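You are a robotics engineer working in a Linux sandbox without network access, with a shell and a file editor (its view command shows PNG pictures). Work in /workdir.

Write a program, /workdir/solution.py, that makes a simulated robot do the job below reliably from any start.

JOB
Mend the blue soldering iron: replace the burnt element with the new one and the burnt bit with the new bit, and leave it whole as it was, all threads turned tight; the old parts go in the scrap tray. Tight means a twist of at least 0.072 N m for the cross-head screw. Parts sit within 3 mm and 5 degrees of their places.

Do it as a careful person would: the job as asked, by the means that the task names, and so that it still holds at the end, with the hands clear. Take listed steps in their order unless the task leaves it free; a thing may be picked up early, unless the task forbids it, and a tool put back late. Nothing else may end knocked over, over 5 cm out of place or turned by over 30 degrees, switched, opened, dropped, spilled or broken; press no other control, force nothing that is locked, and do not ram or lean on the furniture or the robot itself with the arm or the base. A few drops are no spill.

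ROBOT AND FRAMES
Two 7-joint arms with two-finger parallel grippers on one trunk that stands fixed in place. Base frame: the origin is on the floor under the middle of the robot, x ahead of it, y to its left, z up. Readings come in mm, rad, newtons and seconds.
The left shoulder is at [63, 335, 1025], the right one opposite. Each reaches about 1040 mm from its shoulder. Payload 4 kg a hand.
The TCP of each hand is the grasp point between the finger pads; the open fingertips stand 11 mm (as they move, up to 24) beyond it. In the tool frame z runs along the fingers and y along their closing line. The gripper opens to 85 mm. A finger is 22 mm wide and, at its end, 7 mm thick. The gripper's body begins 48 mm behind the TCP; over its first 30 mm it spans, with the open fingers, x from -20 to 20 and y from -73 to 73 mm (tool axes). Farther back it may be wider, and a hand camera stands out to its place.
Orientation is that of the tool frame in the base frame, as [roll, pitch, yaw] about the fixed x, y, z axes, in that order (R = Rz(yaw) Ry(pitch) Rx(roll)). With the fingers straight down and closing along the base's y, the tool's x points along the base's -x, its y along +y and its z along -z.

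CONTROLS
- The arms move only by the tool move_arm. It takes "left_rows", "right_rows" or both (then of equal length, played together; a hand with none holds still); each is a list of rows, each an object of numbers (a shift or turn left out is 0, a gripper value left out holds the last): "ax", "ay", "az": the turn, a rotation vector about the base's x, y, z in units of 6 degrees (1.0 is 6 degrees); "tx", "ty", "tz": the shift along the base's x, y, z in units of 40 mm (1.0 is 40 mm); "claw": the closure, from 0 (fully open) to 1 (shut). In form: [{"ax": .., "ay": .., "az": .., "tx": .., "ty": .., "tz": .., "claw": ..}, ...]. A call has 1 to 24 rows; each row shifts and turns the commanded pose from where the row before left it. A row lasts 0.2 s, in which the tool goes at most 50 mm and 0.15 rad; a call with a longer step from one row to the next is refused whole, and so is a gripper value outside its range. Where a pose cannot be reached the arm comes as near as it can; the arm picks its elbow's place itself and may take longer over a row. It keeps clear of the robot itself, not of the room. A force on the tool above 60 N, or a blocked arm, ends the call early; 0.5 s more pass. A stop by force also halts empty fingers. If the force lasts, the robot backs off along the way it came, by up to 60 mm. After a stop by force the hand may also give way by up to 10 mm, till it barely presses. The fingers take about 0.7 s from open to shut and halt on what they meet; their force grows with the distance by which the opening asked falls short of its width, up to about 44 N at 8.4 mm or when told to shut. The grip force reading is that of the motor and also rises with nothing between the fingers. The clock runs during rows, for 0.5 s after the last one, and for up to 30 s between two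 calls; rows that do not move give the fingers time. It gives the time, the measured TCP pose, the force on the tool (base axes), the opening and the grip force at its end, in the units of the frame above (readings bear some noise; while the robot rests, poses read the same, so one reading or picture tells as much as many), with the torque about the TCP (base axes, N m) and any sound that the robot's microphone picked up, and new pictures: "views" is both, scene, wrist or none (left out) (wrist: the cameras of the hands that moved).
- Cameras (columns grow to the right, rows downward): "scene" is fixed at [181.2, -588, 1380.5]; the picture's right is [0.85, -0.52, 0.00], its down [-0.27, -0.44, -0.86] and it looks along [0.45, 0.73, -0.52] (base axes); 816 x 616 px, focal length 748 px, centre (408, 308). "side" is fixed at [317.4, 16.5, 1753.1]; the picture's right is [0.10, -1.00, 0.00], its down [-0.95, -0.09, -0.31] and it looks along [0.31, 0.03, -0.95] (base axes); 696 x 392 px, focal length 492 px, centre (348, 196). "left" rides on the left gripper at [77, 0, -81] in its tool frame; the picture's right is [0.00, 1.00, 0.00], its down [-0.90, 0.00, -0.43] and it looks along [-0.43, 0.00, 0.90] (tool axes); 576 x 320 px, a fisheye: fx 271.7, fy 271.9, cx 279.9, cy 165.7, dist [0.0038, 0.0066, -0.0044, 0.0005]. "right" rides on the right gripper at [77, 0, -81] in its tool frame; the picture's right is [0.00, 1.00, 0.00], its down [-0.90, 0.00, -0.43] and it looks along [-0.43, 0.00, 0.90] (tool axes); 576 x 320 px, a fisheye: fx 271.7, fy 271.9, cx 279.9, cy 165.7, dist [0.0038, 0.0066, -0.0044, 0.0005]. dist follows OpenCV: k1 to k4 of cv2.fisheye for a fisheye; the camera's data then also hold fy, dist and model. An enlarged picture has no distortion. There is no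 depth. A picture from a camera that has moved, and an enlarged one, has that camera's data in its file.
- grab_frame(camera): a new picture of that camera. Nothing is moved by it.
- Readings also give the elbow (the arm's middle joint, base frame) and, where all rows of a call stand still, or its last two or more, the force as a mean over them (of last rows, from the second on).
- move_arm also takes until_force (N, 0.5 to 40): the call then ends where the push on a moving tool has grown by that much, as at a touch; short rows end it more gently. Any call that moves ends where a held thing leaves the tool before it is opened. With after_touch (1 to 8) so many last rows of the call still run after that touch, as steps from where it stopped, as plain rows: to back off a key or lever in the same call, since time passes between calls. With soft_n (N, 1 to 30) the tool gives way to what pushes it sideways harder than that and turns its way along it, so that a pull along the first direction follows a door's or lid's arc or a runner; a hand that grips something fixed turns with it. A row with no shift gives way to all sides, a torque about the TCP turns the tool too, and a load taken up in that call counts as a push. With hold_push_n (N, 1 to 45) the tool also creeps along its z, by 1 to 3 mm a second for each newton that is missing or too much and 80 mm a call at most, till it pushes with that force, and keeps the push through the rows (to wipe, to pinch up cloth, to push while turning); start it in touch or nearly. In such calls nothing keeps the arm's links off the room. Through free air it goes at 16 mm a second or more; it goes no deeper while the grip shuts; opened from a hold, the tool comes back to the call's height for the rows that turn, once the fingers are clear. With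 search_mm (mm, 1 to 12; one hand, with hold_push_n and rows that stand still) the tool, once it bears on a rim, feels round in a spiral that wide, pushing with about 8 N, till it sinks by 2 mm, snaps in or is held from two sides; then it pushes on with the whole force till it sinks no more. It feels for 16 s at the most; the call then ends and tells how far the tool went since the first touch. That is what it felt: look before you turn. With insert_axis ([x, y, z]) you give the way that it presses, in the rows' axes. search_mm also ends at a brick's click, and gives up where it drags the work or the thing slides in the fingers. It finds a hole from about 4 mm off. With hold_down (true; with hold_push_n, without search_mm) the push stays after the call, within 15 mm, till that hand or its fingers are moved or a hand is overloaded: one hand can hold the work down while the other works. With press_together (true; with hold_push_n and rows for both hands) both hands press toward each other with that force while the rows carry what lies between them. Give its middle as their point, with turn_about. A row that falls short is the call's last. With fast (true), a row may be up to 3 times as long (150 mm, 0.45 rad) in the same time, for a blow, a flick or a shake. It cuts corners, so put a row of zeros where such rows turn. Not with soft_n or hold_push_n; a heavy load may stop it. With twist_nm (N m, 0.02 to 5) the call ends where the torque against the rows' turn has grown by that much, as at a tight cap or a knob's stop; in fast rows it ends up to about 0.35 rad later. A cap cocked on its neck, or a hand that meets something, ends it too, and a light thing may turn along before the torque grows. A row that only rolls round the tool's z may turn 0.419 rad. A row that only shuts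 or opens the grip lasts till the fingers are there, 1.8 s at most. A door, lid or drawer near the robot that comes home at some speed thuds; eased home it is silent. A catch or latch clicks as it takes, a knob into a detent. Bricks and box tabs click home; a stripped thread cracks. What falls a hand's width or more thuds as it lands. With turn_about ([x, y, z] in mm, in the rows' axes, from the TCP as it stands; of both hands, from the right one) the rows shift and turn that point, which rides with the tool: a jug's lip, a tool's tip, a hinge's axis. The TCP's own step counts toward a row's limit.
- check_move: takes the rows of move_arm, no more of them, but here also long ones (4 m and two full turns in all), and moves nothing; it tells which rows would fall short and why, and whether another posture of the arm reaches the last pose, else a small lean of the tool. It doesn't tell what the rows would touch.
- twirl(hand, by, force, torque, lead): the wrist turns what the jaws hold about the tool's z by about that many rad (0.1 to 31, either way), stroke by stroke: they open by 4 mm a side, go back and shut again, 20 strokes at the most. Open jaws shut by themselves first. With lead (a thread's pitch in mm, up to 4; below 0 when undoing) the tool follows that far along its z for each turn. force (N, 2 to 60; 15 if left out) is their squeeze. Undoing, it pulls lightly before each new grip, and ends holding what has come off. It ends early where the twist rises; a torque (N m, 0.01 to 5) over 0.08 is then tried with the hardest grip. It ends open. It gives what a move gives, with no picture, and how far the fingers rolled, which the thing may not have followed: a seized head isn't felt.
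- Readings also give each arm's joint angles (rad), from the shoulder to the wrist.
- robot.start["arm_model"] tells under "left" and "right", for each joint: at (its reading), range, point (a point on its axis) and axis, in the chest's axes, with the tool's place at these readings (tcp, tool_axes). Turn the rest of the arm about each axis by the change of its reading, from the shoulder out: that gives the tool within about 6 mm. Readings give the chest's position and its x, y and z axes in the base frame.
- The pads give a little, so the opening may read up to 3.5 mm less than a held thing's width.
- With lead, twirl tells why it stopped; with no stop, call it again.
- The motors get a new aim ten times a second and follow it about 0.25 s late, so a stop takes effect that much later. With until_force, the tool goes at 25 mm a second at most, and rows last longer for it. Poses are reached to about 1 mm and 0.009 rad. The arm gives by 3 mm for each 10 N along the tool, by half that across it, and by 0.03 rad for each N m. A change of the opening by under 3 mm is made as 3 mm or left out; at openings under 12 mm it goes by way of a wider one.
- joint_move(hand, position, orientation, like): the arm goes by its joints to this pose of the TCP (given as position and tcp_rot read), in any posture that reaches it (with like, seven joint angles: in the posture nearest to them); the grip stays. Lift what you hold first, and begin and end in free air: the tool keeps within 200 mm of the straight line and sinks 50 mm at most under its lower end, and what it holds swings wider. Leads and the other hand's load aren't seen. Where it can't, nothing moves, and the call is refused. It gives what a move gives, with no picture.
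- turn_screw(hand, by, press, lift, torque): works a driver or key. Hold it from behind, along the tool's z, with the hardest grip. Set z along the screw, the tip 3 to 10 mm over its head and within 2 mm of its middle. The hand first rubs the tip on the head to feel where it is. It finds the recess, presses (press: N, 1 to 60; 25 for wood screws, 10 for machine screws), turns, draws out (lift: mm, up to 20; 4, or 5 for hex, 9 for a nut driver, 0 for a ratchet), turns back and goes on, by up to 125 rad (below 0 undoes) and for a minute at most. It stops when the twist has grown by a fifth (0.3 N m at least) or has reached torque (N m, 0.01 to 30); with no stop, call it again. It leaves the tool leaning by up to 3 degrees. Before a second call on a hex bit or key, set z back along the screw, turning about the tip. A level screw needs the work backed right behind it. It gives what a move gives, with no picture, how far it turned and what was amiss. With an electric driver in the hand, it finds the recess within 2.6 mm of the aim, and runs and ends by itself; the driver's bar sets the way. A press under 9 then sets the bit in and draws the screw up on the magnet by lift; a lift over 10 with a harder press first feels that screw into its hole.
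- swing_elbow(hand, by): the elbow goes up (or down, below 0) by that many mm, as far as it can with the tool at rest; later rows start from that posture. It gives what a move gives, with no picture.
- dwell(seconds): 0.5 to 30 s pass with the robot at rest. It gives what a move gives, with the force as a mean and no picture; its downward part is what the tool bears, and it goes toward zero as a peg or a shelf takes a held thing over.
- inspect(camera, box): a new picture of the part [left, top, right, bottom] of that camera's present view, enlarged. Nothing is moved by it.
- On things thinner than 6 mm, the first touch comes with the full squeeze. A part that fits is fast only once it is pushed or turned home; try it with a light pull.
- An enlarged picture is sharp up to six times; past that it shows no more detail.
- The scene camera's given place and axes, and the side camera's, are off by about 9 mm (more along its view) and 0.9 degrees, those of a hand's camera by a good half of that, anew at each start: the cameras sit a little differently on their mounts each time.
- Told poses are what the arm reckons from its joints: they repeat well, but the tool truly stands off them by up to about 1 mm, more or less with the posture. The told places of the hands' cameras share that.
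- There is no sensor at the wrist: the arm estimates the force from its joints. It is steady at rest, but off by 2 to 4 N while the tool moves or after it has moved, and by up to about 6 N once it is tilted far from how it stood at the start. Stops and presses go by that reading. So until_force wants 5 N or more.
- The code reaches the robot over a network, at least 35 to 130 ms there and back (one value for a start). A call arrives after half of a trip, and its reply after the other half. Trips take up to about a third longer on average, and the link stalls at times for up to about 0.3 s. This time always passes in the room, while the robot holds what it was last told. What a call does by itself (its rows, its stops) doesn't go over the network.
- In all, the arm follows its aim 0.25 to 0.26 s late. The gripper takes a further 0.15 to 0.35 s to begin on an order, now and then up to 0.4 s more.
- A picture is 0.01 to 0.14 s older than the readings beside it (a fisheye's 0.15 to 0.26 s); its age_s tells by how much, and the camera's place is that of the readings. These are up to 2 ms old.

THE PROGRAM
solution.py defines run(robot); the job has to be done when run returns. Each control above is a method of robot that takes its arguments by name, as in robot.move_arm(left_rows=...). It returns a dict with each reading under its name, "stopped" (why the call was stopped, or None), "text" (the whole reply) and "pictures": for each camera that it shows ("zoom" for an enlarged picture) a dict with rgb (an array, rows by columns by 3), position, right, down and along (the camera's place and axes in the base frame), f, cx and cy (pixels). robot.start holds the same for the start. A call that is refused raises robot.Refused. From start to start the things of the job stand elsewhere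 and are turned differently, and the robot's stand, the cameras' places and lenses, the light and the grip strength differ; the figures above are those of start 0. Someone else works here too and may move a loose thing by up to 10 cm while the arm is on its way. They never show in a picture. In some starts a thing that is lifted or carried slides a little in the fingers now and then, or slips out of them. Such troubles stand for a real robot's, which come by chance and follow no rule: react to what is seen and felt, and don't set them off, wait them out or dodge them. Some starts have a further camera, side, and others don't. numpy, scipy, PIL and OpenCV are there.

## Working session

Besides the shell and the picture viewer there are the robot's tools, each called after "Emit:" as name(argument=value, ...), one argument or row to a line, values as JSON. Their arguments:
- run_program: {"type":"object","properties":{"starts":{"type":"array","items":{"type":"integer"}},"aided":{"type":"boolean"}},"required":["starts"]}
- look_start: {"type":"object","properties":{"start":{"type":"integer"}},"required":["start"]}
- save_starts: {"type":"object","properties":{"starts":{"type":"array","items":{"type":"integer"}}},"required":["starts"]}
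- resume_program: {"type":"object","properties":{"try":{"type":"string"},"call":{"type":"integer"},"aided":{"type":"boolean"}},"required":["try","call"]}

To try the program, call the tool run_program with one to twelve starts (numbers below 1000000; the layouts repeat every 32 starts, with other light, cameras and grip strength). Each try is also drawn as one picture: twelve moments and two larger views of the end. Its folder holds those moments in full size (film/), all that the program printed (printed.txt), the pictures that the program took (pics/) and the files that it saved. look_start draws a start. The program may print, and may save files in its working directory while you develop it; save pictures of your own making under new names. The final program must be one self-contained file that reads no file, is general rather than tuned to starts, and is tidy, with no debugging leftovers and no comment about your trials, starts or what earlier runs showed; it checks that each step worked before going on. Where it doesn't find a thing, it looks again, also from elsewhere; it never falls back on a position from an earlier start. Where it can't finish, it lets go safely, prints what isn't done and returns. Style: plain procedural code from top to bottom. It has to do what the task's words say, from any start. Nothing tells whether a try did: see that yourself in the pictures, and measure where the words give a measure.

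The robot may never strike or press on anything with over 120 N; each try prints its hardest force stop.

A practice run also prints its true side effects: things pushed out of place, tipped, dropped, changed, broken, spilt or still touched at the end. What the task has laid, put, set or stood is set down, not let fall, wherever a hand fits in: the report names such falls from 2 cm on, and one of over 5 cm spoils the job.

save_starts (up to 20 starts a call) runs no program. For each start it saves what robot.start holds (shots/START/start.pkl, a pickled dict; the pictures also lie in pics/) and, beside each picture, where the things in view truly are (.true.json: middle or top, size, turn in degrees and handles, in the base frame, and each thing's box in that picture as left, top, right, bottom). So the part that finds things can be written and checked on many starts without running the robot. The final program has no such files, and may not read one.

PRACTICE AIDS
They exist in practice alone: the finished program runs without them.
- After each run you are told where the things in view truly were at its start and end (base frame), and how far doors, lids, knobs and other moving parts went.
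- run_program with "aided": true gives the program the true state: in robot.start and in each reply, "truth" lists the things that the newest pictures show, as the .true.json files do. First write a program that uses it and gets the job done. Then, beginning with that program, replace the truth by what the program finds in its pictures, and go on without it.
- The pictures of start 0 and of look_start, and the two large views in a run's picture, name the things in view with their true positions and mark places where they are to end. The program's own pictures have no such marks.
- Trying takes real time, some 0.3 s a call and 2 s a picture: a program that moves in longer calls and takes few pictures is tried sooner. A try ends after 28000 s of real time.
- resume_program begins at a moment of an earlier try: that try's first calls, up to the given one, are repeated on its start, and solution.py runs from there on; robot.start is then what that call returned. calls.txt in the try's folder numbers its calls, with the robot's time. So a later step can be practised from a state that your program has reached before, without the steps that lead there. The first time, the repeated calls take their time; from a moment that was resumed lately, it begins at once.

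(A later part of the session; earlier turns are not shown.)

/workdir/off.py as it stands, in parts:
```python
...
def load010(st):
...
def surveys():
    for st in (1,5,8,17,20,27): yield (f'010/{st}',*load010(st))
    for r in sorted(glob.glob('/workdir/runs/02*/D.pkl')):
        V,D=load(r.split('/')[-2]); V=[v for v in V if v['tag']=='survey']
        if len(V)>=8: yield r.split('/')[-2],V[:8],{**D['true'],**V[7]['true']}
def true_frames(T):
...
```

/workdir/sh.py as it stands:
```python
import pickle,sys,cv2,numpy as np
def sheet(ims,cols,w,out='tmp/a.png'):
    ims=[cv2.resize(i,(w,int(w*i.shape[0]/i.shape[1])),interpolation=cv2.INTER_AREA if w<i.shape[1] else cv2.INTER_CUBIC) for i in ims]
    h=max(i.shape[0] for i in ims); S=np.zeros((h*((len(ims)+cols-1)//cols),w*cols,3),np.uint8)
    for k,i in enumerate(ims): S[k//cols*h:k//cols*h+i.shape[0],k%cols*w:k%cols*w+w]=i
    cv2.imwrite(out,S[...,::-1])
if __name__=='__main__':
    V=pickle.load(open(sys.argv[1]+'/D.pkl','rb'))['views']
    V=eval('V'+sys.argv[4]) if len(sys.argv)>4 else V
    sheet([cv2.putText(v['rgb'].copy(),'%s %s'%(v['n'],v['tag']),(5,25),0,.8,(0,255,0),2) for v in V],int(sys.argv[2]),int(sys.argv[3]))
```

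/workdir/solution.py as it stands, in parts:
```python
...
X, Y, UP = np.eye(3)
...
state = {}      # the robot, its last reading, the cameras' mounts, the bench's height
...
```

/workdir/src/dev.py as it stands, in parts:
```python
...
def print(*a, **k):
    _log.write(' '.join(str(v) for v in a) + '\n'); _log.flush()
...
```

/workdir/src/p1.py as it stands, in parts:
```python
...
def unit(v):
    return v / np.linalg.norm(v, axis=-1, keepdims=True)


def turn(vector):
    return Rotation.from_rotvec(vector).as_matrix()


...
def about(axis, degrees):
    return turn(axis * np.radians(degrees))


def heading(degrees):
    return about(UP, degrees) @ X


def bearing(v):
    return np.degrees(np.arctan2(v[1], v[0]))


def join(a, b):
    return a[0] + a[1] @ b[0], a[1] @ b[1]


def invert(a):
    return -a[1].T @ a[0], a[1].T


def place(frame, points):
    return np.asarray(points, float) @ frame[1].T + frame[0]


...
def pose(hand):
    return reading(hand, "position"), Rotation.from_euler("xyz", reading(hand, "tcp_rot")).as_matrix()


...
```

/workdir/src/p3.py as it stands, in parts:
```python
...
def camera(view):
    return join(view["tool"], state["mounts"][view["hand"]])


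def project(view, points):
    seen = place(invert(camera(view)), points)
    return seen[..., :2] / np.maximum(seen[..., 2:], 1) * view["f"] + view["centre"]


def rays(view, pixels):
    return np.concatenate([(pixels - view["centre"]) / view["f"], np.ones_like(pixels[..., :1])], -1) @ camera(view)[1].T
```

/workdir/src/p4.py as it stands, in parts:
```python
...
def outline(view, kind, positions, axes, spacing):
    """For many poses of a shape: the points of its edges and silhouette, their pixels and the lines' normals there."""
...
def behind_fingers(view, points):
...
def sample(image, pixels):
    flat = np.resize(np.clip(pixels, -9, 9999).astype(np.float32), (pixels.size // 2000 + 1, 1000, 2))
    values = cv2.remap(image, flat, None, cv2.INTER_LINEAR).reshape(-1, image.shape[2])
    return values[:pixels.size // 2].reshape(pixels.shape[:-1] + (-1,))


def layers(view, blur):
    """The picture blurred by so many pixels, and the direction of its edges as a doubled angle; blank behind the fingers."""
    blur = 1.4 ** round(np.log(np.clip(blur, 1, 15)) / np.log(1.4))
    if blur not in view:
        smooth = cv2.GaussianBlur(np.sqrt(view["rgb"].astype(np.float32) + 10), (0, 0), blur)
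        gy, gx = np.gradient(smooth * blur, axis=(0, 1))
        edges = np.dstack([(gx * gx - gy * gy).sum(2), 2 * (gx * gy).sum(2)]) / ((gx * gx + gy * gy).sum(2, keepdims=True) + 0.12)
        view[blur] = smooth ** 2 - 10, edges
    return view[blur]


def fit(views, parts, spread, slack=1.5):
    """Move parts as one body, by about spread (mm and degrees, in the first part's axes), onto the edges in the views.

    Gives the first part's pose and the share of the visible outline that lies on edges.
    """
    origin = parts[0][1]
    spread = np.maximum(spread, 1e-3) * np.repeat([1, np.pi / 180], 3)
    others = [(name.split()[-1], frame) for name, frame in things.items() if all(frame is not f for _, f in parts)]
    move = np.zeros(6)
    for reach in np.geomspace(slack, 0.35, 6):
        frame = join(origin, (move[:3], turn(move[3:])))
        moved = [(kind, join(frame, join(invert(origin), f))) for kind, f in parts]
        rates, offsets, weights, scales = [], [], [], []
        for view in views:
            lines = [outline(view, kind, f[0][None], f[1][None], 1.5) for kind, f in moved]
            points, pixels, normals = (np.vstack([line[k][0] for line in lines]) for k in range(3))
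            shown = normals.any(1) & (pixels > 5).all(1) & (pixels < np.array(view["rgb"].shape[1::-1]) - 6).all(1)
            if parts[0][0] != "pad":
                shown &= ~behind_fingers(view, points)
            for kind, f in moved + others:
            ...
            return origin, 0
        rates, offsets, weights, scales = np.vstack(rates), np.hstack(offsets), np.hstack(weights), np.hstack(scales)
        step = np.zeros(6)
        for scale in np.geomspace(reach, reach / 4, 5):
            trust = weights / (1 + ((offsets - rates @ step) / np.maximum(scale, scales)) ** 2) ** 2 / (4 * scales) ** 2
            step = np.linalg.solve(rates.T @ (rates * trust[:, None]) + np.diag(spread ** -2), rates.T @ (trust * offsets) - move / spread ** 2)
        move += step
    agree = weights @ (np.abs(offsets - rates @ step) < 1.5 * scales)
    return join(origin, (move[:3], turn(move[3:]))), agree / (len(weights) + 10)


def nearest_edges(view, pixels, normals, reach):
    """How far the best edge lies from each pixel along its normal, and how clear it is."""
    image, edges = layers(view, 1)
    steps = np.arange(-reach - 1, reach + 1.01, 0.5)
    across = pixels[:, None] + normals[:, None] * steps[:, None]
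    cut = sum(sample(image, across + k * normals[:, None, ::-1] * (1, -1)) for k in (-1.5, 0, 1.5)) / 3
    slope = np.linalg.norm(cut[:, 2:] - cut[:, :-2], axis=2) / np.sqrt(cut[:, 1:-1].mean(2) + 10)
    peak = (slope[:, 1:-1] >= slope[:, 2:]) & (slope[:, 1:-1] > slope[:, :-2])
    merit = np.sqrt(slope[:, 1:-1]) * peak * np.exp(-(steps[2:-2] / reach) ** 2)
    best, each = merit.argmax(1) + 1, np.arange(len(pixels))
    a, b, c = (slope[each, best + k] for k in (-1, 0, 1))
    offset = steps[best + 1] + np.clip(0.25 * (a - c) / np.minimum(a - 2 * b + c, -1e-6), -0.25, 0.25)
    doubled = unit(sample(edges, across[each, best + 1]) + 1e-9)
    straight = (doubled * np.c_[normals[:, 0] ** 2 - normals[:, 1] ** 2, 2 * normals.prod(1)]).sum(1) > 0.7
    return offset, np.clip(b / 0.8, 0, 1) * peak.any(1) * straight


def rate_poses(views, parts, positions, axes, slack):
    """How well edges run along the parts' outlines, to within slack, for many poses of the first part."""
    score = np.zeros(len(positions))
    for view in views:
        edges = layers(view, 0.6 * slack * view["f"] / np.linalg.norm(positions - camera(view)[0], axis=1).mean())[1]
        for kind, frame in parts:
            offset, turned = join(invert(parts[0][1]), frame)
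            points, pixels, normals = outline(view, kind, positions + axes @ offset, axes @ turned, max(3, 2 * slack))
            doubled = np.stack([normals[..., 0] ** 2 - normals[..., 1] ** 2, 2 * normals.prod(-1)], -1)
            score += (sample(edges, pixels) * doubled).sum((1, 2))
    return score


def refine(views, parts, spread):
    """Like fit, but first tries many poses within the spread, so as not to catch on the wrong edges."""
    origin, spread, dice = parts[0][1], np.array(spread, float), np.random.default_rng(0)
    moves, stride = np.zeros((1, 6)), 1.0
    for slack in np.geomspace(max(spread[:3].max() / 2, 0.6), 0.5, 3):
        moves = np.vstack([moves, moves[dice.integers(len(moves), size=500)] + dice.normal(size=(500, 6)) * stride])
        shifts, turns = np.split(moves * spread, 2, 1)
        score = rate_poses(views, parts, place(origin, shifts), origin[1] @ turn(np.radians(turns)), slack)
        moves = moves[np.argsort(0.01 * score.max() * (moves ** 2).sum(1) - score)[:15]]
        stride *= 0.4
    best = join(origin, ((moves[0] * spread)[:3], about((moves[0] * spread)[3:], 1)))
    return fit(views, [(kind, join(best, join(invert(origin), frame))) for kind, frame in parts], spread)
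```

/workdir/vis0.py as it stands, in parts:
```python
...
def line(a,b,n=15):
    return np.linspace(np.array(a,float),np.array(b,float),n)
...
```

```bash
cd /workdir && cat > src/p2.py <<'EOF'


# ---------------------------------------------------------------- the things' shapes

def rectangle(length, breadth, z, corner=0):
    x, y = length / 2, breadth / 2
    return ([((corner - x, s * y, z), (x - corner, s * y, z)) for s in (-1, 1)]
            + [((s * x, corner - y, z), (s * x, y - corner, z)) for s in (-1, 1)])


def ring(z, radius, bearings):
    return [(*(22 * heading(b))[:2], z, radius) for b in bearings]


# Colours as log(red / green), log(green / blue) and how far they may be off.
COLOURS = {"yellow": (0.21, 1.04, 0.5), "red": (0.7, 0.24, 0.33), "wood": (0.25, 0.45, 0.2), "orange": (0.42, 0.35, 0.2),
           "grey": (0.04, 0.06, 0.14), "blue": (-0.4, -0.6, 0.6)}
# profile: the round wall as (z, radius); rims: circles as (x, y, z, radius); edges: straight lines;
# spots: points of a known colour; rests: ways to rest on the bench as (tilt, height of the first spot);
# grain: the size of its telling features; size: how far it reaches from the first spot.
SHAPES = {
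    "screw": {"profile": [(0, 2.5), (9.5, 2.5), (9.5, 4.5), (19, 4.5)], "rims": [(0, 0, 19, 3.7)],
              "spots": [((0, 0, 14), "grey"), ((0, 0, 4), "grey")], "rests": [(102, 4.4), (180, 5)], "grain": 1.5, "size": 15},
    "bit": {"profile": [(0, 4), (46.5, 4), (62, 0.8)], "rims": [(0, 0, 0, 4)],
            "spots": [((0, 0, 50), "grey")], "rests": [(90, 4)], "grain": 2, "size": 45},
    "element": {"profile": [(0, 6), (11, 6), (11, 30), (12.5, 30), (12.5, 9.15), (99, 9.15)],
                "rims": [(0, 0, 12.5, 30), (0, 0, 11, 30), (0, 0, 12.5, 9.15), (0, 0, 99, 9.15), (0, 0, 99, 4.4)]
                + ring(12.5, 2.9, range(0, 360, 60)),
                "spots": [((0, 0, z), "grey") for z in (50, 25, 85)], "rests": [(0, 50), (103.5, 20)], "grain": 3.5, "size": 55},
    "driver": {"profile": [(1, 7), (4, 12.5), (7, 15.3), (11, 16.3), (50, 16.3), (62, 15.3), (79, 12.4), (85, 12), (94.5, 13.1),
                           (97.5, 12.7), (100.5, 11.5), (103.1, 8), (104, 3), (200.5, 3), (204, 0.5)],
               "rims": [(0, 0, 16, 16.3), (0, 0, 79, 12.4), (0, 0, 101, 11), (0, 0, 188.5, 3)],
               "spots": [((0, 0, 92), "orange"), ((0, 0, 60), "grey"), ((0, 0, 30), "grey"), ((0, 0, 5), "orange")],
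               "rests": [(91.8, 13)], "grain": 4, "size": 112},
    "iron": {"profile": [(-14, 30), (-2, 30)], "rims": [(0, 0, -2, 30), (0, 0, -14, 30)], "spots": [((0, 0, -45), "blue")],
             "rests": [(0, 97)], "grain": 3.5, "size": 60},
    "tray": {"edges": rectangle(160, 120, 25, 10), "rests": [(0, 4)], "grain": 5, "size": 100,
             "spots": [((x, y, 4), "yellow") for x, y in ((0, 0), (65, 45), (65, -45), (-65, 45), (-65, -45))]},
    "rack": {"edges": rectangle(160, 50, 22), "rims": [(x, 0, 22, 2.7) for x in (-60, -30, 0)] + [(52, 0, 22, 7.1)],
             "spots": [((x, 0, 22), "red") for x in (15, -72, 72)], "rests": [(0, 22)], "grain": 4, "size": 90},
    "spares": {"edges": rectangle(140, 50, 22), "rims": [(-30, 0, 22, 7.3), (45, 0, 22, 5)],
               "spots": [((x, 0, 22), "wood") for x in (0, -62, 62)], "rests": [(0, 22)], "grain": 4, "size": 75},
    "pad": {"edges": [((0, y, -15), (0, y, 15)) for y in (-2.5, 2.5)] + [((0, -2, z), (0, 2, z)) for z in (-17, 17)] * 2},
}
THICKNESS = {"screw": 9, "bit": 8, "element": 18, "driver": 26}
# Room that a thing takes up: walls from a to b in its frame, their half width and their height above the line.
BULK = {
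    "screw": [((0, 0, 3), (0, 0, 15), 4.5, 4)],
    "bit": [((0, 0, 4), (0, 0, 58), 4, 4)],
    "element": [((0, 0, 9), (0, 0, 90), 9, 9), ((-21, 0, 11), (21, 0, 11), 9, 1), ((0, -21, 11), (0, 21, 11), 9, 1)],
    "driver": [((0, 0, 17), (0, 0, 87), 17, 17), ((0, 0, 100), (0, 0, 201), 3, 3)],
    "iron": [((0, 0, 0), (0, 0, 0), 30, 0), ((-10, 0, -60), (10, 0, -60), 48, 0)],
    "tray": [(a, b, 3, 25) for a, b in rectangle(154, 114, 0)],
    "rack": [((-60, 0, 0), (60, 0, 0), 28, 22)],
    "spares": [((-50, 0, 0), (50, 0, 0), 28, 22)],
}
EOF
cat >> src/p4.py <<'EOF'


def rate_colours(views, spots, positions, axes, blur):
    score = np.zeros(len(positions))
    for view in views:
        image = layers(view, blur * view["f"] / np.linalg.norm(positions - camera(view)[0], axis=1).mean())[0]
        for spot, colour in spots:
            rgb = sample(image, project(view, positions + axes @ spot))
            off = np.linalg.norm(-np.diff(np.log(rgb + 5)) - COLOURS[colour][:2], axis=1) / COLOURS[colour][2]
            score += np.maximum(1 - off ** 2, -1) * (rgb.min(1) > 0) / len(spots)
    return score


def search(views, parts, middle, reach):
    """Find parts, the first of which rests on the bench within reach (x, y) of middle; gives its pose and the fit's quality."""
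    shape = SHAPES[parts[0][0]]
    spots, grain, found = shape["spots"], shape["grain"], []
    for tilt, height in shape["rests"]:
        grid = np.meshgrid(*[np.arange(m - r, m + r, grain) for m, r in zip(middle, reach)], [state["bench"] + height])
        anchors = np.stack(grid, -1).reshape(-1, 3)
        anchors = anchors[np.argsort(-rate_colours(views, [(np.zeros(3), spots[0][1])], anchors, np.eye(3), grain / 3))[:1200]]
        yaws = [0] if "profile" in shape and tilt % 180 == 0 else np.arange(0, 360, 100 * grain / shape["size"])
        axes = np.tile([about(UP, yaw) @ about(Y, tilt) for yaw in yaws], (len(anchors), 1, 1))
        positions = np.repeat(anchors, len(yaws), 0) - axes @ spots[0][0]
        keep = np.argsort(-rate_colours(views, spots, positions, axes, grain / 3))[:3000]
        positions, axes = positions[keep], axes[keep]
        score = rate_poses(views, parts, positions, axes, grain)
        for _ in range(4):
            best = score.argmax()
            guess = positions[best], axes[best]
            score[np.linalg.norm(positions - guess[0], axis=1) + 30 * np.linalg.norm(axes - guess[1], axis=(1, 2)) < 5 * grain] = -1e9
            near = sorted(views, key=lambda view: np.abs(project(view, place(guess, spots[0][0])) - (288, 230)).max())[:3]
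            spin = 15 if len(yaws) == 1 or "profile" in shape else 3
            frame, quality = refine(near, carried(parts, guess), (grain / 1.5, grain / 1.5, 2, *np.full(2, 3 * (tilt % 180 > 0)), spin))
            found.append((frame, quality * (1 + 0.1 * np.sign(rate_colours(near, spots, frame[0][None], frame[1], grain / 3)[0]))))
    return max(found, key=lambda each: each[1])
EOF
python - <<'EOF'
s=open('/workdir/src/p4.py').read()
s=s.replace('''def fit(views,''','''def carried(parts, frame):
    """The parts, moved as one body till the first has that pose."""
    return [(kind, join(frame, join(invert(parts[0][1]), own))) for kind, own in parts]


def fit(views,''')
s=s.replace("moved = [(kind, join(frame, join(invert(origin), f))) for kind, f in parts]","moved = carried(parts, frame)")
s=s.replace("return fit(views, [(kind, join(best, join(invert(origin), frame))) for kind, frame in parts], spread)","return fit(views, carried(parts, best), spread)")
s=s.replace("""        view[blur] = smooth ** 2 - 10, edges
""","""        pixels = np.dstack(np.meshgrid(*[np.arange(4, n, 8) for n in smooth.shape[1::-1]]))
        free = ~behind_fingers(view, camera(view)[0] + 300 * rays(view, pixels)) | ("of pads" in view)
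        free = cv2.resize(free.astype(np.float32), smooth.shape[1::-1], interpolation=cv2.INTER_NEAREST)[..., None]
        view[blur] = (smooth ** 2 - 10) * free, edges * free
""")
s=s.replace("""    image, edges = layers(view, 1)
""","""    image, edges = layers(view, 1)
""")
open('/workdir/src/p4.py','w').write(s)
EOF
echo done
```

```text
done
```

```bash
cd /workdir && python - <<'EOF'
s=open('/workdir/src/p4.py').read()
a=s.index("        pixels = np.dstack(np.meshgrid(*[np.arange(4, n, 8)"); b=s.index("    return view[blur]")
s=s[:a]+"        view[blur] = smooth ** 2 - 10, edges\n"+s[b:]
s=s.replace("as a doubled angle; blank behind the fingers.","as a doubled angle.")
s=s.replace("agree / (len(weights) + 10)","agree / max(len(weights) + 10, 0.25 * len(shown))")
s=s.replace("""yaws = [0] if "profile" in shape and tilt % 180 == 0 else np.arange(0, 360, 100 * grain / shape["size"])""","""upright = "profile" in shape and tilt % 180 == 0
        yaws = (0, 40, 80) if upright else np.arange(0, 360, 100 * grain / shape["size"])""")
s=s.replace("""            spin = 15 if len(yaws) == 1 or "profile" in shape else 3
""","""            spin = 15 if "profile" in shape else 3
""")
open('/workdir/src/p4.py','w').write(s)
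EOF
cat > t2.py <<'EOF'
exec(open('off.py').read())
I=np.eye(3)
def ip(f): return [('iron',f),('element',join(f,(-12.5*UP,I)))]+[('screw',join(f,(22*heading(a)-9.5*UP,I))) for a in (60,180,300)]+[('bit',join(f,(64*UP,I)))]
O=(np.zeros(3),I)
for name,V,T in surveys():
    F=true_frames(T); out=[]
    for n in ('iron','tray','rack','spares','driver','new element'):
        t=time.time(); k=n.split()[-1]
        f,q=search(V,ip(O) if n=='iron' else [(k,O)],(620,0),(215,520))
        if n in F: e=f[0]-F[n][0]; a=bearing(f[1][:,2 if k=='driver' else 0])-bearing(F[n][1][:,2 if k=='driver' else 0]); m={'iron':120,'tray':180,'element':60}.get(k,360); a=(a+m/2)%m-m/2
        else: e=place(f,(0,0,50))-T[n][0]['centre']; a=bearing(f[1][:,2])-T[n][0]['yaw']
        out.append('%s %s %.0f q%.2f %.0fs'%(k,np.round(e).astype(int),a,q,time.time()-t))
    print(name,' | '.join(out),flush=True)
    for v in V: [v.pop(k) for k in list(v) if isinstance(k,float)]
EOF
python t2.py
```

```text
010/1 iron [0 1 3] -1 q0.68 3s | tray [-1 -1  1] -0 q1.09 1s | rack [-1 -2  1] 0 q1.07 1s | spares [0 0 0] 0 q1.04 1s | driver [-3 -1  0] -0 q0.77 2s | element [ 0 -1  2] -283 q0.78 3s
010/5 iron [ 0 -1  2] 0 q0.81 3s | tray [0 2 3] -0 q0.91 1s | rack [ 1 -1  2] 1 q1.07 1s | spares [1 1 1] 1 q1.04 1s | driver [ 1 -3  2] 0 q0.76 2s | element [0 0 0] 0 q0.93 3s
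010/8 iron [0 1 2] -0 q0.84 3s | tray [-3  1  2] -1 q1.04 1s | rack [-1  0  3] -1 q1.07 1s | spares [ 0  0 -1] 0 q1.04 1s | driver [-1  1  0] -0 q0.76 2s | element [ 1 -1 -3] -0 q0.90 3s
010/17 iron [ 1  1 -1] -1 q0.65 3s | tray [ 0  0 -5] -0 q1.02 1s | rack [ 1 -1  1] -0 q1.06 1s | spares [ 1  1 -1] -0 q1.05 1s | driver [ 1 -2  1] -0 q0.69 2s | element [1 0 1] -0 q0.89 3s
010/20 iron [1 1 0] 0 q0.79 3s | tray [ 2  1 -4] -0 q1.06 1s | rack [1 0 1] 0 q1.06 1s | spares [ 2  1 -1] 0 q1.04 1s | driver [ 0 -1  0] -0 q0.83 2s | element [ 1  1 -1] 2 q0.82 3s
010/27 iron [1 1 0] -0 q0.72 3s | tray [0 0 1] -0 q1.06 1s | rack [1 1 0] 0 q0.94 1s | spares [ 1  1 -1] -0 q1.05 1s | driver [-1  0 -1] 0 q0.62 2s | element [ 0  2 -3] -1 q0.94 3s
020_start0 iron [-7 15 -3] -51 q0.23 4s | tray [-3  0  0] 0 q1.01 2s | rack [-6 -2  4] 0 q0.80 1s | spares [ 0  1 -2] 0 q1.04 1s | driver [-1 -3  1] 1 q0.88 3s | element [-156  304   32] 1 q0.20 4s
020_start1 iron [-11  14   1] -49 q0.24 4s | tray [-1 -1  1] -0 q1.08 2s | rack [-1 -1  0] 0 q1.07 2s | spares [ 0  0 -3] 1 q1.04 1s | driver [-3 -1 -1] -1 q0.76 3s | element [ 148 -278   -1] -287 q0.36 4s
020_start20 iron [1 0 2] -1 q0.63 4s | tray [1 0 2] -0 q0.93 2s | rack [ 1 -1  2] 0 q1.06 2s | spares [ 2  1 -1] 0 q1.04 2s | driver [ 0 -1  1] -0 q0.83 2s | element [1 0 1] -1 q0.89 4s
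020_start7 iron [ 0 -1 -1] -0 q0.69 4s | tray [ 0 -1  0] 0 q1.08 2s | rack [0 0 0] -0 q1.07 2s | spares [ 0 -1 -2] 0 q1.03 1s | driver [-1 -1 -1] -0 q0.92 3s | element [-129   34   29] 11 q0.30 4s
```

```bash
cd /workdir && cat > t2.py <<'EOF'
exec(open('off.py').read())
I=np.eye(3)
def member(views,P,colour,blur):
    out=[]
    for view in views:
        image = layers(view, blur * view["f"] / np.linalg.norm(P - camera(view)[0], axis=1).mean())[0]
        rgb = sample(image, project(view, P))
        off = np.linalg.norm(-np.diff(np.log(rgb + 5)) - COLOURS[colour][:2], axis=1) / COLOURS[colour][2]
        out.append(np.maximum(1 - off ** 2, -1) * (rgb.min(1) > 0)*~behind_fingers(view,P))
    return np.array(out)
for name,V,T in surveys():
    F=true_frames(T); out=[]
    el=np.array(T['new element'][0]['centre'],float)
    for P,col,blur in ((F['iron'][0]-UP*45,'blue',1.2),(F['iron'][0]-UP*60,'blue',4),(el,'grey',1.2),(np.r_[el[:2],752 if el[2]>780 else 760],'grey',1.2),(np.r_[el[:2],752 if el[2]>780 else 760],'grey',5)):
        G=np.stack(np.meshgrid(np.arange(405,835,3.5),np.arange(-520,520,3.5),[P[2]]),-1).reshape(-1,3)
        M=member(V,G,col,blur); near=np.linalg.norm(G-P,axis=1)<3
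        r=lambda s:int((s>s[near].max()).sum())
        out.append((r(M.sum(0)),r(np.maximum(M,-.2).sum(0)),r((M.sum(0))/((M!=0).sum(0)+1))))
    print(name,out,flush=True)
EOF
python t2.py
```

```text
010/1 [(26300, 25655, 26300), (42, 39, 42), (72, 73, 72), (72, 73, 72), (198, 198, 221)]
010/5 [(71, 71, 83), (46, 46, 46), (2927, 2930, 6445), (76, 76, 384), (87, 87, 361)]
010/8 [(64, 64, 61), (58, 58, 53), (121, 121, 176), (254, 254, 203), (173, 173, 123)]
010/17 [(2106, 101, 1722), (16, 16, 16), (768, 791, 4733), (12, 12, 10), (29, 29, 27)]
010/20 [(15, 15, 15), (14, 14, 14), (2935, 3185, 3600), (82, 82, 18), (95, 95, 24)]
010/27 [(12821, 12607, 5380), (842, 53, 842), (735, 763, 1173), (21, 21, 16), (7, 7, 7)]
020_start0 [(15382, 9966, 11972), (2565, 8144, 930), (3940, 4000, 5195), (5387, 5593, 5794), (5378, 5572, 5805)]
020_start1 [(11347, 11157, 5646), (4315, 9603, 1981), (548, 646, 222), (548, 646, 222), (591, 694, 357)]
020_start20 [(57, 56, 57), (3, 3, 3), (522, 757, 1221), (334, 396, 97), (306, 368, 62)]
020_start7 [(62, 68, 66), (34, 34, 34), (8692, 6137, 9041), (2376, 2572, 2962), (2828, 3001, 3267)]
```

```bash
cd /workdir && python - <<'EOF'
s=open('/workdir/src/p4.py').read()
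a=s.index("def rate_poses("); b=s.index("def refine(")
s=s[:a]+'''def rate_poses(views, parts, positions, axes, slack, spacing):
    """How well edges run along the parts' outlines, to within slack, for many poses of the first part."""
    score = np.zeros(len(positions))
    for view in views:
        seen = np.flatnonzero((np.abs(project(view, positions) - 288) < 288 + 1e9 * (len(positions) < 999)).all(1))
        for some in np.array_split(seen, len(seen) // 3000 + 1) if len(seen) else ():
            edges = layers(view, 0.6 * slack * view["f"] / np.linalg.norm(positions[seen[::50]] - camera(view)[0], axis=1).mean())[1]
            for kind, (offset, turned) in carried(parts, (np.zeros(3), np.eye(3))):
                _, pixels, normals = outline(view, kind, positions[some] + axes[some] @ offset, axes[some] @ turned, spacing)
                score[some] += (sample(edges, pixels) * doubled(normals)).sum((1, 2))
    return score


'''+s[b:]
s=s.replace("origin[1] @ turn(np.radians(turns)), slack)","origin[1] @ turn(np.radians(turns)), slack, max(3, 2 * slack))")
s=s.replace('''    doubled = unit(sample(edges, across[each, best + 1]) + 1e-9)
    straight = (doubled * np.c_[normals[:, 0] ** 2 - normals[:, 1] ** 2, 2 * normals.prod(1)]).sum(1) > 0.7
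''','''    straight = (unit(sample(edges, across[each, best + 1]) + 1e-9) * doubled(normals)).sum(1) > 0.7
''')
s=s.replace('''def layers(''','''def doubled(normals):
    return np.stack([normals[..., 0] ** 2 - normals[..., 1] ** 2, 2 * normals[..., 0] * normals[..., 1]], -1)


def layers(''')
a=s.index("def rate_colours(")
s=s[:a]+'''def rate_colour(views, points, colour, blur):
    """Above 0 where the views mostly show that colour."""
    score = np.zeros(len(points))
    for view in views:
        rgb = sample(layers(view, blur * view["f"] / np.linalg.norm(points - camera(view)[0], axis=1).mean())[0], project(view, points))
        off = np.linalg.norm(-np.diff(np.log(rgb + 5)) - COLOURS[colour][:2], axis=1) / COLOURS[colour][2]
        score += np.maximum(1 - off ** 2, -0.3) * (rgb.min(1) > 0) * ~behind_fingers(view, points)
    return score


def search(views, parts, middle, reach):
    """Find parts, the first of which rests on the bench within reach (x, y) of middle; gives its pose and the fit's quality."""
    shape = SHAPES[parts[0][0]]
    spot, grain, found = np.array(shape["spot"], float), shape["grain"], [(None, 0)]
    for tilt, height, colour in shape["rests"]:
        grid = np.meshgrid(*[np.arange(m - r, m + r, grain) for m, r in zip(middle, reach)], [state["bench"] + height])
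        anchors, yaws = np.stack(grid, -1).reshape(-1, 3), (0, 60)
        if colour:
            score = rate_colour(views, anchors, colour, grain / 3)
            anchors = anchors[np.argsort(-score)[:min(3000, (score > 0).sum())]]
            yaws = np.arange(0, 360, 100 * grain / shape["size"])
        axes = np.tile([about(UP, yaw) @ about(Y, tilt) for yaw in yaws], (len(anchors), 1, 1))
        positions = np.repeat(anchors, len(yaws), 0) - axes @ spot
        keep = np.argsort(-rate_poses(views, parts, positions, axes, grain, 4 * grain))[:900]
        positions, axes = positions[keep], axes[keep]
        score = rate_poses(views, parts, positions, axes, 0.8 * grain, grain)
        for _ in range(min(4, len(score))):
            guess = positions[score.argmax()], axes[score.argmax()]
            score[np.linalg.norm(positions - guess[0], axis=1) + 30 * np.linalg.norm(axes - guess[1], axis=(1, 2)) < 5 * grain] = -1e9
            near = sorted(views, key=lambda view: np.abs(project(view, place(guess, spot)) - (288, 230)).max())[:3]
            lean, spin = 3 * (tilt % 180 > 0), 15 if "profile" in shape else 3
            found.append(refine(near, carried(parts, guess), (grain / 1.5, grain / 1.5, 2, lean, lean, spin)))
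    return max(found, key=lambda each: each[1])
'''
open('/workdir/src/p4.py','w').write(s)
s=open('/workdir/src/p2.py').read()
a=s.index("# profile: the round"); b=s.index("THICKNESS")
s=s[:a]+'''# profile: the round wall as (z, radius); rims: circles as (x, y, z, radius); edges: straight lines;
# spot: a point near its middle; size: how far it reaches from there; grain: the size of its telling features;
# rests: ways to rest on the bench as (tilt, height of the spot, colour of the spot).
SHAPES = {
    "screw": {"profile": [(0, 2.5), (9.5, 2.5), (9.5, 4.5), (19, 4.5)], "rims": [(0, 0, 19, 3.7)],
              "spot": (0, 0, 14), "size": 15, "grain": 1.5, "rests": [(90, 4.5, "grey"), (180, 5, None)]},
    "bit": {"profile": [(0, 4), (46.5, 4), (62, 0.8)], "rims": [(0, 0, 0, 4)],
            "spot": (0, 0, 50), "size": 45, "grain": 2.5, "rests": [(90, 4, "grey")]},
    "element": {"profile": [(0, 6), (11, 6), (11, 30), (12.5, 30), (12.5, 9.15), (99, 9.15)],
                "rims": [(0, 0, 12.5, 30), (0, 0, 11, 30), (0, 0, 12.5, 9.15), (0, 0, 99, 9.15), (0, 0, 99, 4.4)]
                + ring(12.5, 2.9, range(0, 360, 60)),
                "spot": (0, 0, 50), "size": 55, "grain": 4.5, "rests": [(0, 50, None), (103.5, 20, "grey")]},
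    "driver": {"profile": [(1, 7), (4, 12.5), (7, 15.3), (11, 16.3), (50, 16.3), (62, 15.3), (79, 12.4), (85, 12), (94.5, 13.1),
                           (97.5, 12.7), (100.5, 11.5), (103.1, 8), (104, 3), (200.5, 3), (204, 0.5)],
               "rims": [(0, 0, 16, 16.3), (0, 0, 79, 12.4), (0, 0, 101, 11), (0, 0, 188.5, 3)],
               "spot": (0, 0, 92), "size": 112, "grain": 5, "rests": [(91.8, 13, "orange")]},
    "iron": {"profile": [(-14, 30), (-2, 30)], "rims": [(0, 0, -2, 30), (0, 0, -14, 30)],
             "spot": (0, 0, 0), "size": 40, "grain": 5, "rests": [(0, 142, None)]},
    "tray": {"edges": rectangle(160, 120, 25, 10), "spot": (0, 0, 4), "size": 100, "grain": 6, "rests": [(0, 4, "yellow")]},
    "rack": {"edges": rectangle(160, 50, 22), "rims": [(x, 0, 22, 2.7) for x in (-60, -30, 0)] + [(52, 0, 22, 7.1)],
             "spot": (15, 0, 22), "size": 90, "grain": 5, "rests": [(0, 22, "red")]},
    "spares": {"edges": rectangle(140, 50, 22), "rims": [(-30, 0, 22, 7.3), (45, 0, 22, 5)],
               "spot": (0, 0, 22), "size": 75, "grain": 5, "rests": [(0, 22, "wood")]},
    "pad": {"edges": [((0, y, -15), (0, y, 15)) for y in (-2.5, 2.5)] + [((0, -2, z), (0, 2, z)) for z in (-17, 17)] * 2},
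}
'''+s[b:]
s=s.replace(''',
           "grey": (0.04, 0.06, 0.14), "blue": (-0.4, -0.6, 0.6)}''',''',
           "grey": (0.04, 0.06, 0.15)}''')
open('/workdir/src/p2.py','w').write(s)
EOF
cat > t_search.py <<'EOF'
exec(open('off.py').read())
I=np.eye(3)
def ip(f): return [('iron',f),('element',join(f,(-12.5*UP,I)))]+[('screw',join(f,(22*heading(a)-9.5*UP,I))) for a in (60,180,300)]+[('bit',join(f,(64*UP,I)))]
O=(np.zeros(3),I)
for name,V,T in surveys():
    F=true_frames(T); out=[]
    for n in ('iron','tray','rack','spares','driver','new element'):
        t=time.time(); k=n.split()[-1]
        f,q=search(V,ip(O) if n=='iron' else [(k,O)],(620,0),(215,520))
        if n in F: e=f[0]-F[n][0]; a=bearing(f[1][:,2 if k=='driver' else 0])-bearing(F[n][1][:,2 if k=='driver' else 0]); m={'iron':120,'tray':180,'element':60}.get(k,360); a=(a+m/2)%m-m/2
        else: e=place(f,(0,0,50))-T[n][0]['centre']; a=0
        out.append('%s %s %.0f q%.2f %.0fs'%(k[:4],np.round(e).astype(int),a,q,time.time()-t))
    print(name,'|'.join(out),flush=True)
    for v in V: [v.pop(k) for k in list(v) if isinstance(k,float)]
EOF
python t_search.py
```

```text
010/1 iron [0 0 1] -0 q0.80 6s|tray [-1 -1  1] -0 q0.99 2s|rack [-1 -2  1] 0 q0.97 1s|spar [0 0 0] 0 q0.94 1s|driv [-3 -1 -1] -1 q0.71 7s|elem [  43 -616    1] 0 q0.40 8s
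010/5 iron [-77 -49   4] 27 q0.27 5s|tray [0 2 3] -0 q0.83 1s|rack [ 1 -1  2] 1 q0.97 1s|spar [1 1 1] 1 q0.94 1s|driv [ 1 -3  3] 0 q0.69 3s|elem [0 0 0] 0 q0.85 8s
010/8 iron [-261 -238    0] -30 q0.24 5s|tray [-3  1  2] -1 q0.94 2s|rack [-1  0  2] -1 q0.97 2s|spar [ 1  0 -1] 0 q0.95 1s|driv [0 1 3] -0 q0.69 9s|elem [ 1 -1 -3] -0 q0.83 8s
010/17 iron [ 1  2 -1] -0 q0.72 5s|tray [ 0  0 -5] -0 q0.93 1s|rack [ 1 -1  1] -0 q0.97 1s|spar [ 1  1 -1] -0 q0.95 1s|driv [ 1 -2  2] -0 q0.63 4s|elem [1 0 1] 0 q0.81 8s
010/20 iron [ -37 -104   -1] 14 q0.21 5s|tray [ 2  1 -4] -0 q0.96 1s|rack [1 0 1] 0 q0.97 2s|spar [ 2  1 -1] 0 q0.95 1s|driv [ 1 -1  3] 0 q0.76 9s|elem [ 1  1 -1] 2 q0.75 7s
010/27 iron [1 1 0] 0 q0.79 5s|tray [0 0 1] -0 q0.97 1s|rack [1 1 0] 0 q0.86 1s|spar [ 1  1 -1] -0 q0.95 1s|driv [-1  0  0] 0 q0.57 5s|elem [ 0  1 -3] -1 q0.85 7s
020_start0 iron [ 0  0 -1] 0 q0.74 5s|tray [-3  0  0] 0 q0.92 1s|rack [-6 -2  4] 0 q0.72 2s|spar [ 0  1 -2] 0 q0.95 1s|driv [-1 -3  3] 1 q0.83 4s|elem [0 0 0] -2 q0.78 8s
020_start1 iron [ 1 -1  0] -0 q0.76 5s|tray [-1 -1  1] -0 q0.98 2s|rack [-1 -1  0] 0 q0.97 2s|spar [ 0  0 -2] 1 q0.94 1s|driv [-3 -2  0] -1 q0.69 7s|elem [-1  0 -2] 0 q0.70 8s
020_start20 iron [2 1 0] -0 q0.74 5s|tray [1 0 2] -0 q0.83 2s|rack [ 1 -1  2] 0 q0.96 2s|spar [ 2  1 -1] 0 q0.94 1s|driv [0 0 0] -0 q0.74 11s|elem [1 0 1] -1 q0.82 9s
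020_start7 iron [ 0 -1 -1] -0 q0.76 5s|tray [ 0 -1  0] 0 q0.98 1s|rack [0 0 0] -0 q0.97 2s|spar [ 0 -1 -2] 0 q0.94 1s|driv [-2 -1 -3] -1 q0.80 6s|elem [ 0  0 -2] 1 q0.82 9s
```

```bash
cd /workdir && sed -i 's/keepdims=True) + 0.12)/keepdims=True) + KK)/' src/p4.py && cat > t2.py <<'EOF'
exec(open('off.py').read())
I=np.eye(3)
def ip(f): return [('iron',f),('element',join(f,(-12.5*UP,I)))]+[('screw',join(f,(22*heading(a)-9.5*UP,I))) for a in (60,180,300)]+[('bit',join(f,(64*UP,I)))]
O=(np.zeros(3),I); rng=np.random.default_rng(0)
for name,V,T in surveys():
    F=true_frames(T); out=[]
    if 'new element' not in F:
        R=about(UP,T['new element'][0]['yaw']+180)@about(Y,103.5); F['new element']=(np.array(T['new element'][0]['centre'])-R[:,2]*50,R)
    for KK in (.12,.5,2):
      for v in V: [v.pop(k) for k in list(v) if isinstance(k,float)]
      for n,parts,g in (('iron',ip(O),5),('new element',[('element',O)],4.5)):
        f=F[n]; P=np.c_[rng.uniform(405,835,6000),rng.uniform(-520,520,6000),np.full(6000,f[0][2])]; P[:10]=f[0]+rng.uniform(-2.5,2.5,(10,3))
        A=about(UP[None],rng.uniform(0,360,(6000,1)))@f[1]; A[:10]=f[1]
        far=np.linalg.norm(P-f[0],axis=1)>20; r=[]
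        for sl,sp in ((g,4*g),(.8*g,g)):
            s=rate_poses(V,parts,P,A,sl,sp); r.append('%.2f'%(np.median(s[:10])/s[far].max()))
        out.append(n[-4:]+' '+'/'.join(r))
    print(name,out,flush=True)
EOF
python t2.py
```

```text
010/1 ['iron 1.96/2.51', 'ment -0.17/-0.15', 'iron 2.18/2.87', 'ment -0.21/-0.15', 'iron 1.65/1.92', 'ment -0.21/-0.14']
010/5 ['iron 0.40/0.81', 'ment 2.34/2.57', 'iron 0.50/0.77', 'ment 3.39/5.10', 'iron 0.57/0.75', 'ment 2.50/3.88']
010/8 ['iron 0.32/0.44', 'ment 2.59/2.87', 'iron 0.34/0.52', 'ment 2.96/3.52', 'iron 0.29/0.34', 'ment 2.67/4.05']
010/17 ['iron 0.31/0.65', 'ment 2.75/3.05', 'iron 0.54/0.92', 'ment 2.67/3.52', 'iron 0.31/0.52', 'ment 3.50/5.57']
010/20 ['iron 0.22/0.35', 'ment 2.80/3.40', 'iron 0.23/0.29', 'ment 1.70/1.64', 'iron 0.21/0.29', 'ment 3.41/4.21']
010/27 ['iron 1.31/2.16', 'ment 2.95/3.49', 'iron 1.17/1.36', 'ment 3.00/3.10', 'iron 1.78/2.15', 'ment 4.97/5.68']
020_start0 ['iron 2.46/3.14', 'ment 2.21/2.84', 'iron 2.14/2.04', 'ment 2.42/3.39', 'iron 1.64/1.35', 'ment 2.35/2.92']
020_start1 ['iron 2.87/3.60', 'ment -0.13/-0.13', 'iron 2.18/2.83', 'ment -0.17/-0.13', 'iron 1.69/2.63', 'ment -0.19/-0.15']
020_start20 ['iron 1.23/1.97', 'ment 2.08/2.06', 'iron 0.97/1.66', 'ment 2.11/2.08', 'iron 0.95/1.69', 'ment 2.80/2.87']
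020_start7 ['iron 1.72/2.27', 'ment 1.73/2.42', 'iron 1.75/2.51', 'ment 2.48/2.99', 'iron 1.42/1.58', 'ment 3.44/4.38']
```

```bash
cd /workdir && sed -i 's/keepdims=True) + KK)/keepdims=True) + 0.5)/' src/p4.py && cat > t2.py <<'EOF'
exec(open('off.py').read())
I=np.eye(3);O=(np.zeros(3),I)
V,T=load010(1)
_r=refine
def refine(*a):
    r=_r(*a); print(place(a[1][0][1],(0,0,50)),a[1][0][1][1][:,2],r[1]); return r
f,q=search(V,[('element',O)],(620,0),(215,520)); print(T['new element'])
c=np.array(T['new element'][0]['centre'],float)
G=np.stack(np.meshgrid(np.arange(405,835,4.5),np.arange(-520,520,4.5),[state['bench']+20]),-1).reshape(-1,3)
s=rate_colour(V,G,'grey',1.5); print((s>0).sum(),s[np.linalg.norm(G-c,axis=1)<6],np.sort(s)[::-1][[100,1000,3000]])
EOF
python t2.py
```

```text
[ 477.   -232.    791.97] [0. 0. 1.] 0.25107148
[ 477.   -232.    791.97] [0. 0. 1.] 0.24855246
[607.5  137.   791.97] [0. 0. 1.] 0.25298294
[607.5  137.   791.97] [0. 0. 1.] 0.24266125
[553.5  177.5  761.97] [-0.82  0.53 -0.23] 0.31305778
[ 495.   -196.    761.97] [ 0.96 -0.14 -0.23] 0.32495433
[ 495.   -209.5   761.97] [ 0.97  0.   -0.23] 0.31926394
[454.5  420.5  761.97] [-0.96 -0.14 -0.23] 0.71953064
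[{'name': 'new element', 'centre': [452.0, 423.0, 760.0], 'size': [60.0, 60.0, 99.0], 'yaw': 107.0, 'tilt': 103, 'foot_top_z': [707.0, 813.0]}]
9361 [3.36 3.15 3.79 3.8 ] [3.69 2.27 1.54]
```

```bash
cd /workdir && awk '/^def run|^def stroke|^def aim|^def spin/{p=1} p' runs/016_start0/solution.py | tail -62 | cut -c1-220; grep -v TEXT runs/016_start0/printed.txt | sed -n 1,24p | cut -c1-200
```

```text
def spin(robot,ax,ang,dz,n,**kw):
    return play(robot,'left',[row((0,0,dz/n),ax*ang/n)]*n+[row()]*2,turn_about=[float(v) for v in S['left'][1]@tip],**kw)
def run(robot):
    global tip
    note(robot.start)
    t0=time.time()
    tip=tip+S['left'][1].T@[-.8,1.4,0]
    c=np.array([603.2,119.9,893.])
    L=Rot.from_rotvec(np.radians(6)*np.array([-0.36,-0.93,0])).as_matrix()
    ax=L@Z
    play(robot,'left',[row((0,0,5))])
    zoom(robot,'right',c,25)
    n=0
    for k in range(16):
        top=sc()['foot_top_z'][1]
        for dz in (4,1):
            r=play(robot,'left',[row(np.array([*c[:2],top+dz])-tipnow())])
        b2(r,'  aim')
        if k in(0,3): zoom(robot,'left',tipnow(),30); zoom(robot,'left',tipnow()+[0,0,70],60); zoom(robot,'right',c,25)
        r=play(robot,'left',[row((0,0,-4-1.5*n))]*2+[row()]*2); b2(r,'down')
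        if top<=891:
            for j in range(18):
                r=spin(robot,ax,-np.pi/12,-0.03,2); b2(r,'   step')
            n+=1
        else:
            r=spin(robot,ax,-1.5*np.pi,-0.6,21,fast=True); b2(r,'fast')
        zoom(robot,'right',c,25)
        r=play(robot,'left',[row((0,0,12+3*n))])
        r=spin(robot,ax,1.5*np.pi,0,21,fast=True)
        if n==3: break
    print('real',time.time()-t0)
  aim 270.3 tip [602.89 120.53 897.09] F [-1.2, 0.3, 0.9] M [-0.35, -0.12, 0.17] q7 -2.133 | screw (99.0, 0, [877.0, 896.0])  []
down 272.2 tip [603.42 121.42 894.35] F [-2.7, 3.0, 8.5] M [-0.13, 0.02, 0.11] q7 -2.135 | screw (114.0, 2, [877.0, 897.0])  []
fast 277.6 tip [600.23 119.91 891.93] F [-4.0, 0.6, 4.2] M [-0.11, 0.06, -0.05] q7 2.147 | screw (-76.0, 0, [877.0, 896.0])  []
  aim 285.8 tip [603.02 119.49 897.08] F [-1.1, -1.9, -0.5] M [0.14, -0.2, -0.04] q7 -2.149 | screw (-76.0, 0, [877.0, 896.0])  []
down 287.2 tip [603.58 119.67 894.95] F [-2.1, -1.0, 7.2] M [-0.03, -0.08, -0.13] q7 -2.147 | screw (-76.0, 0, [877.0, 896.0])  []
fast 292.6 tip [600.71 119.65 891.68] F [-5.2, 1.4, 4.2] M [-0.18, -0.05, -0.08] q7 2.15 | screw (106.0, 0, [876.0, 895.0])  []
  aim 300.8 tip [603.68 119.85 895.14] F [0.3, -0.1, -0.7] M [-0.12, -0.03, 0.27] q7 -2.154 | screw (106.0, 0, [876.0, 895.0])  []
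down 302.2 tip [603.74 119.85 894.64] F [-0.4, 0.8, 8.8] M [-0.03, 0.13, 0.25] q7 -2.15 | screw (106.0, 0, [876.0, 895.0])  []
fast 307.7 tip [601.13 119.28 891.22] F [-2.0, 1.1, 2.4] M [-0.13, -0.07, 0.03] q7 2.135 | screw (-70.0, 0, [876.0, 895.0])  []
  aim 315.8 tip [603.45 119.33 896.54] F [-0.4, -2.4, -1.0] M [0.08, 0.01, 0.19] q7 -2.161 | screw (-70.0, 0, [876.0, 895.0])  []
down 317.6 tip [603.54 120.08 893.79] F [-1.4, -0.4, 5.0] M [-0.13, -0.07, 0.11] q7 -2.157 | screw (-70.0, 0, [876.0, 895.0])  []
fast 323.1 tip [601.48 119.71 890.66] F [-2.6, -0.4, 3.9] M [0.01, 0.08, -0.07] q7 2.142 | screw (111.0, 0, [876.0, 895.0])  []
  aim 331.3 tip [603.62 119.89 895.07] F [-1.1, -2.3, -1.4] M [-0.12, -0.11, 0.02] q7 -2.166 | screw (111.0, 0, [876.0, 895.0])  []
down 332.8 tip [602.7  121.6  890.67] F [-1.7, 0.4, 3.9] M [-0.03, -0.11, 0.21] q7 -2.171 | screw (111.0, 0, [876.0, 895.0])  []
fast 338.2 tip [601.64 119.91 890.22] F [-2.5, 0.7, 5.6] M [-0.37, 0.05, 0.04] q7 2.138 | screw (-159.0, 0, [875.0, 894.0])  []
  aim 346.4 tip [603.08 119.74 895.25] F [-2.3, 0.8, -0.8] M [-0.27, -0.49, 0.16] q7 -2.164 | screw (-159.0, 0, [875.0, 894.0])  []
down 347.8 tip [603.44 120.85 890.05] F [-3.3, 1.2, 3.6] M [-0.1, -0.49, 0.03] q7 -2.164 | screw (-159.0, 0, [875.0, 894.0])  []
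fast 353.2 tip [602.09 119.96 889.65] F [-2.1, 0.0, 3.9] M [0.02, 0.17, -0.05] q7 2.126 | screw (-69.0, 0, [875.0, 894.0])  []
  aim 361.4 tip [603.14 119.14 894.17] F [-0.1, 0.3, -2.5] M [-0.1, -0.07, 0.01] q7 -2.176 | screw (-69.0, 0, [875.0, 894.0])  []
down 362.9 tip [603.27 120.55 889.65] F [-0.8, 0.6, 3.2] M [-0.02, -0.28, 0.0] q7 -2.173 | screw (-69.0, 0, [875.0, 894.0])  []
fast 368.3 tip [602.36 119.93 888.84] F [-1.2, -0.7, 3.5] M [0.37, 0.03, 0.08] q7 2.115 | screw (22.0, 0, [874.0, 893.0])  []
  aim 376.4 tip [603.07 118.7  894.4 ] F [-1.4, -1.0, 0.1] M [0.06, -0.41, 0.09] q7 -2.187 | screw (22.0, 0, [874.0, 893.0])  []
down 377.8 tip [604.39 117.57 889.08] F [-1.8, -1.1, 3.7] M [-0.14, -0.32, 0.17] q7 -2.183 | screw (22.0, 0, [874.0, 893.0])  []
fast 383.3 tip [605.42 121.33 888.66] F [-0.1, 1.8, 2.1] M [0.26, -0.35, 0.02] q7 2.101 | screw (117.0, 0, [873.0, 892.0])  []
```

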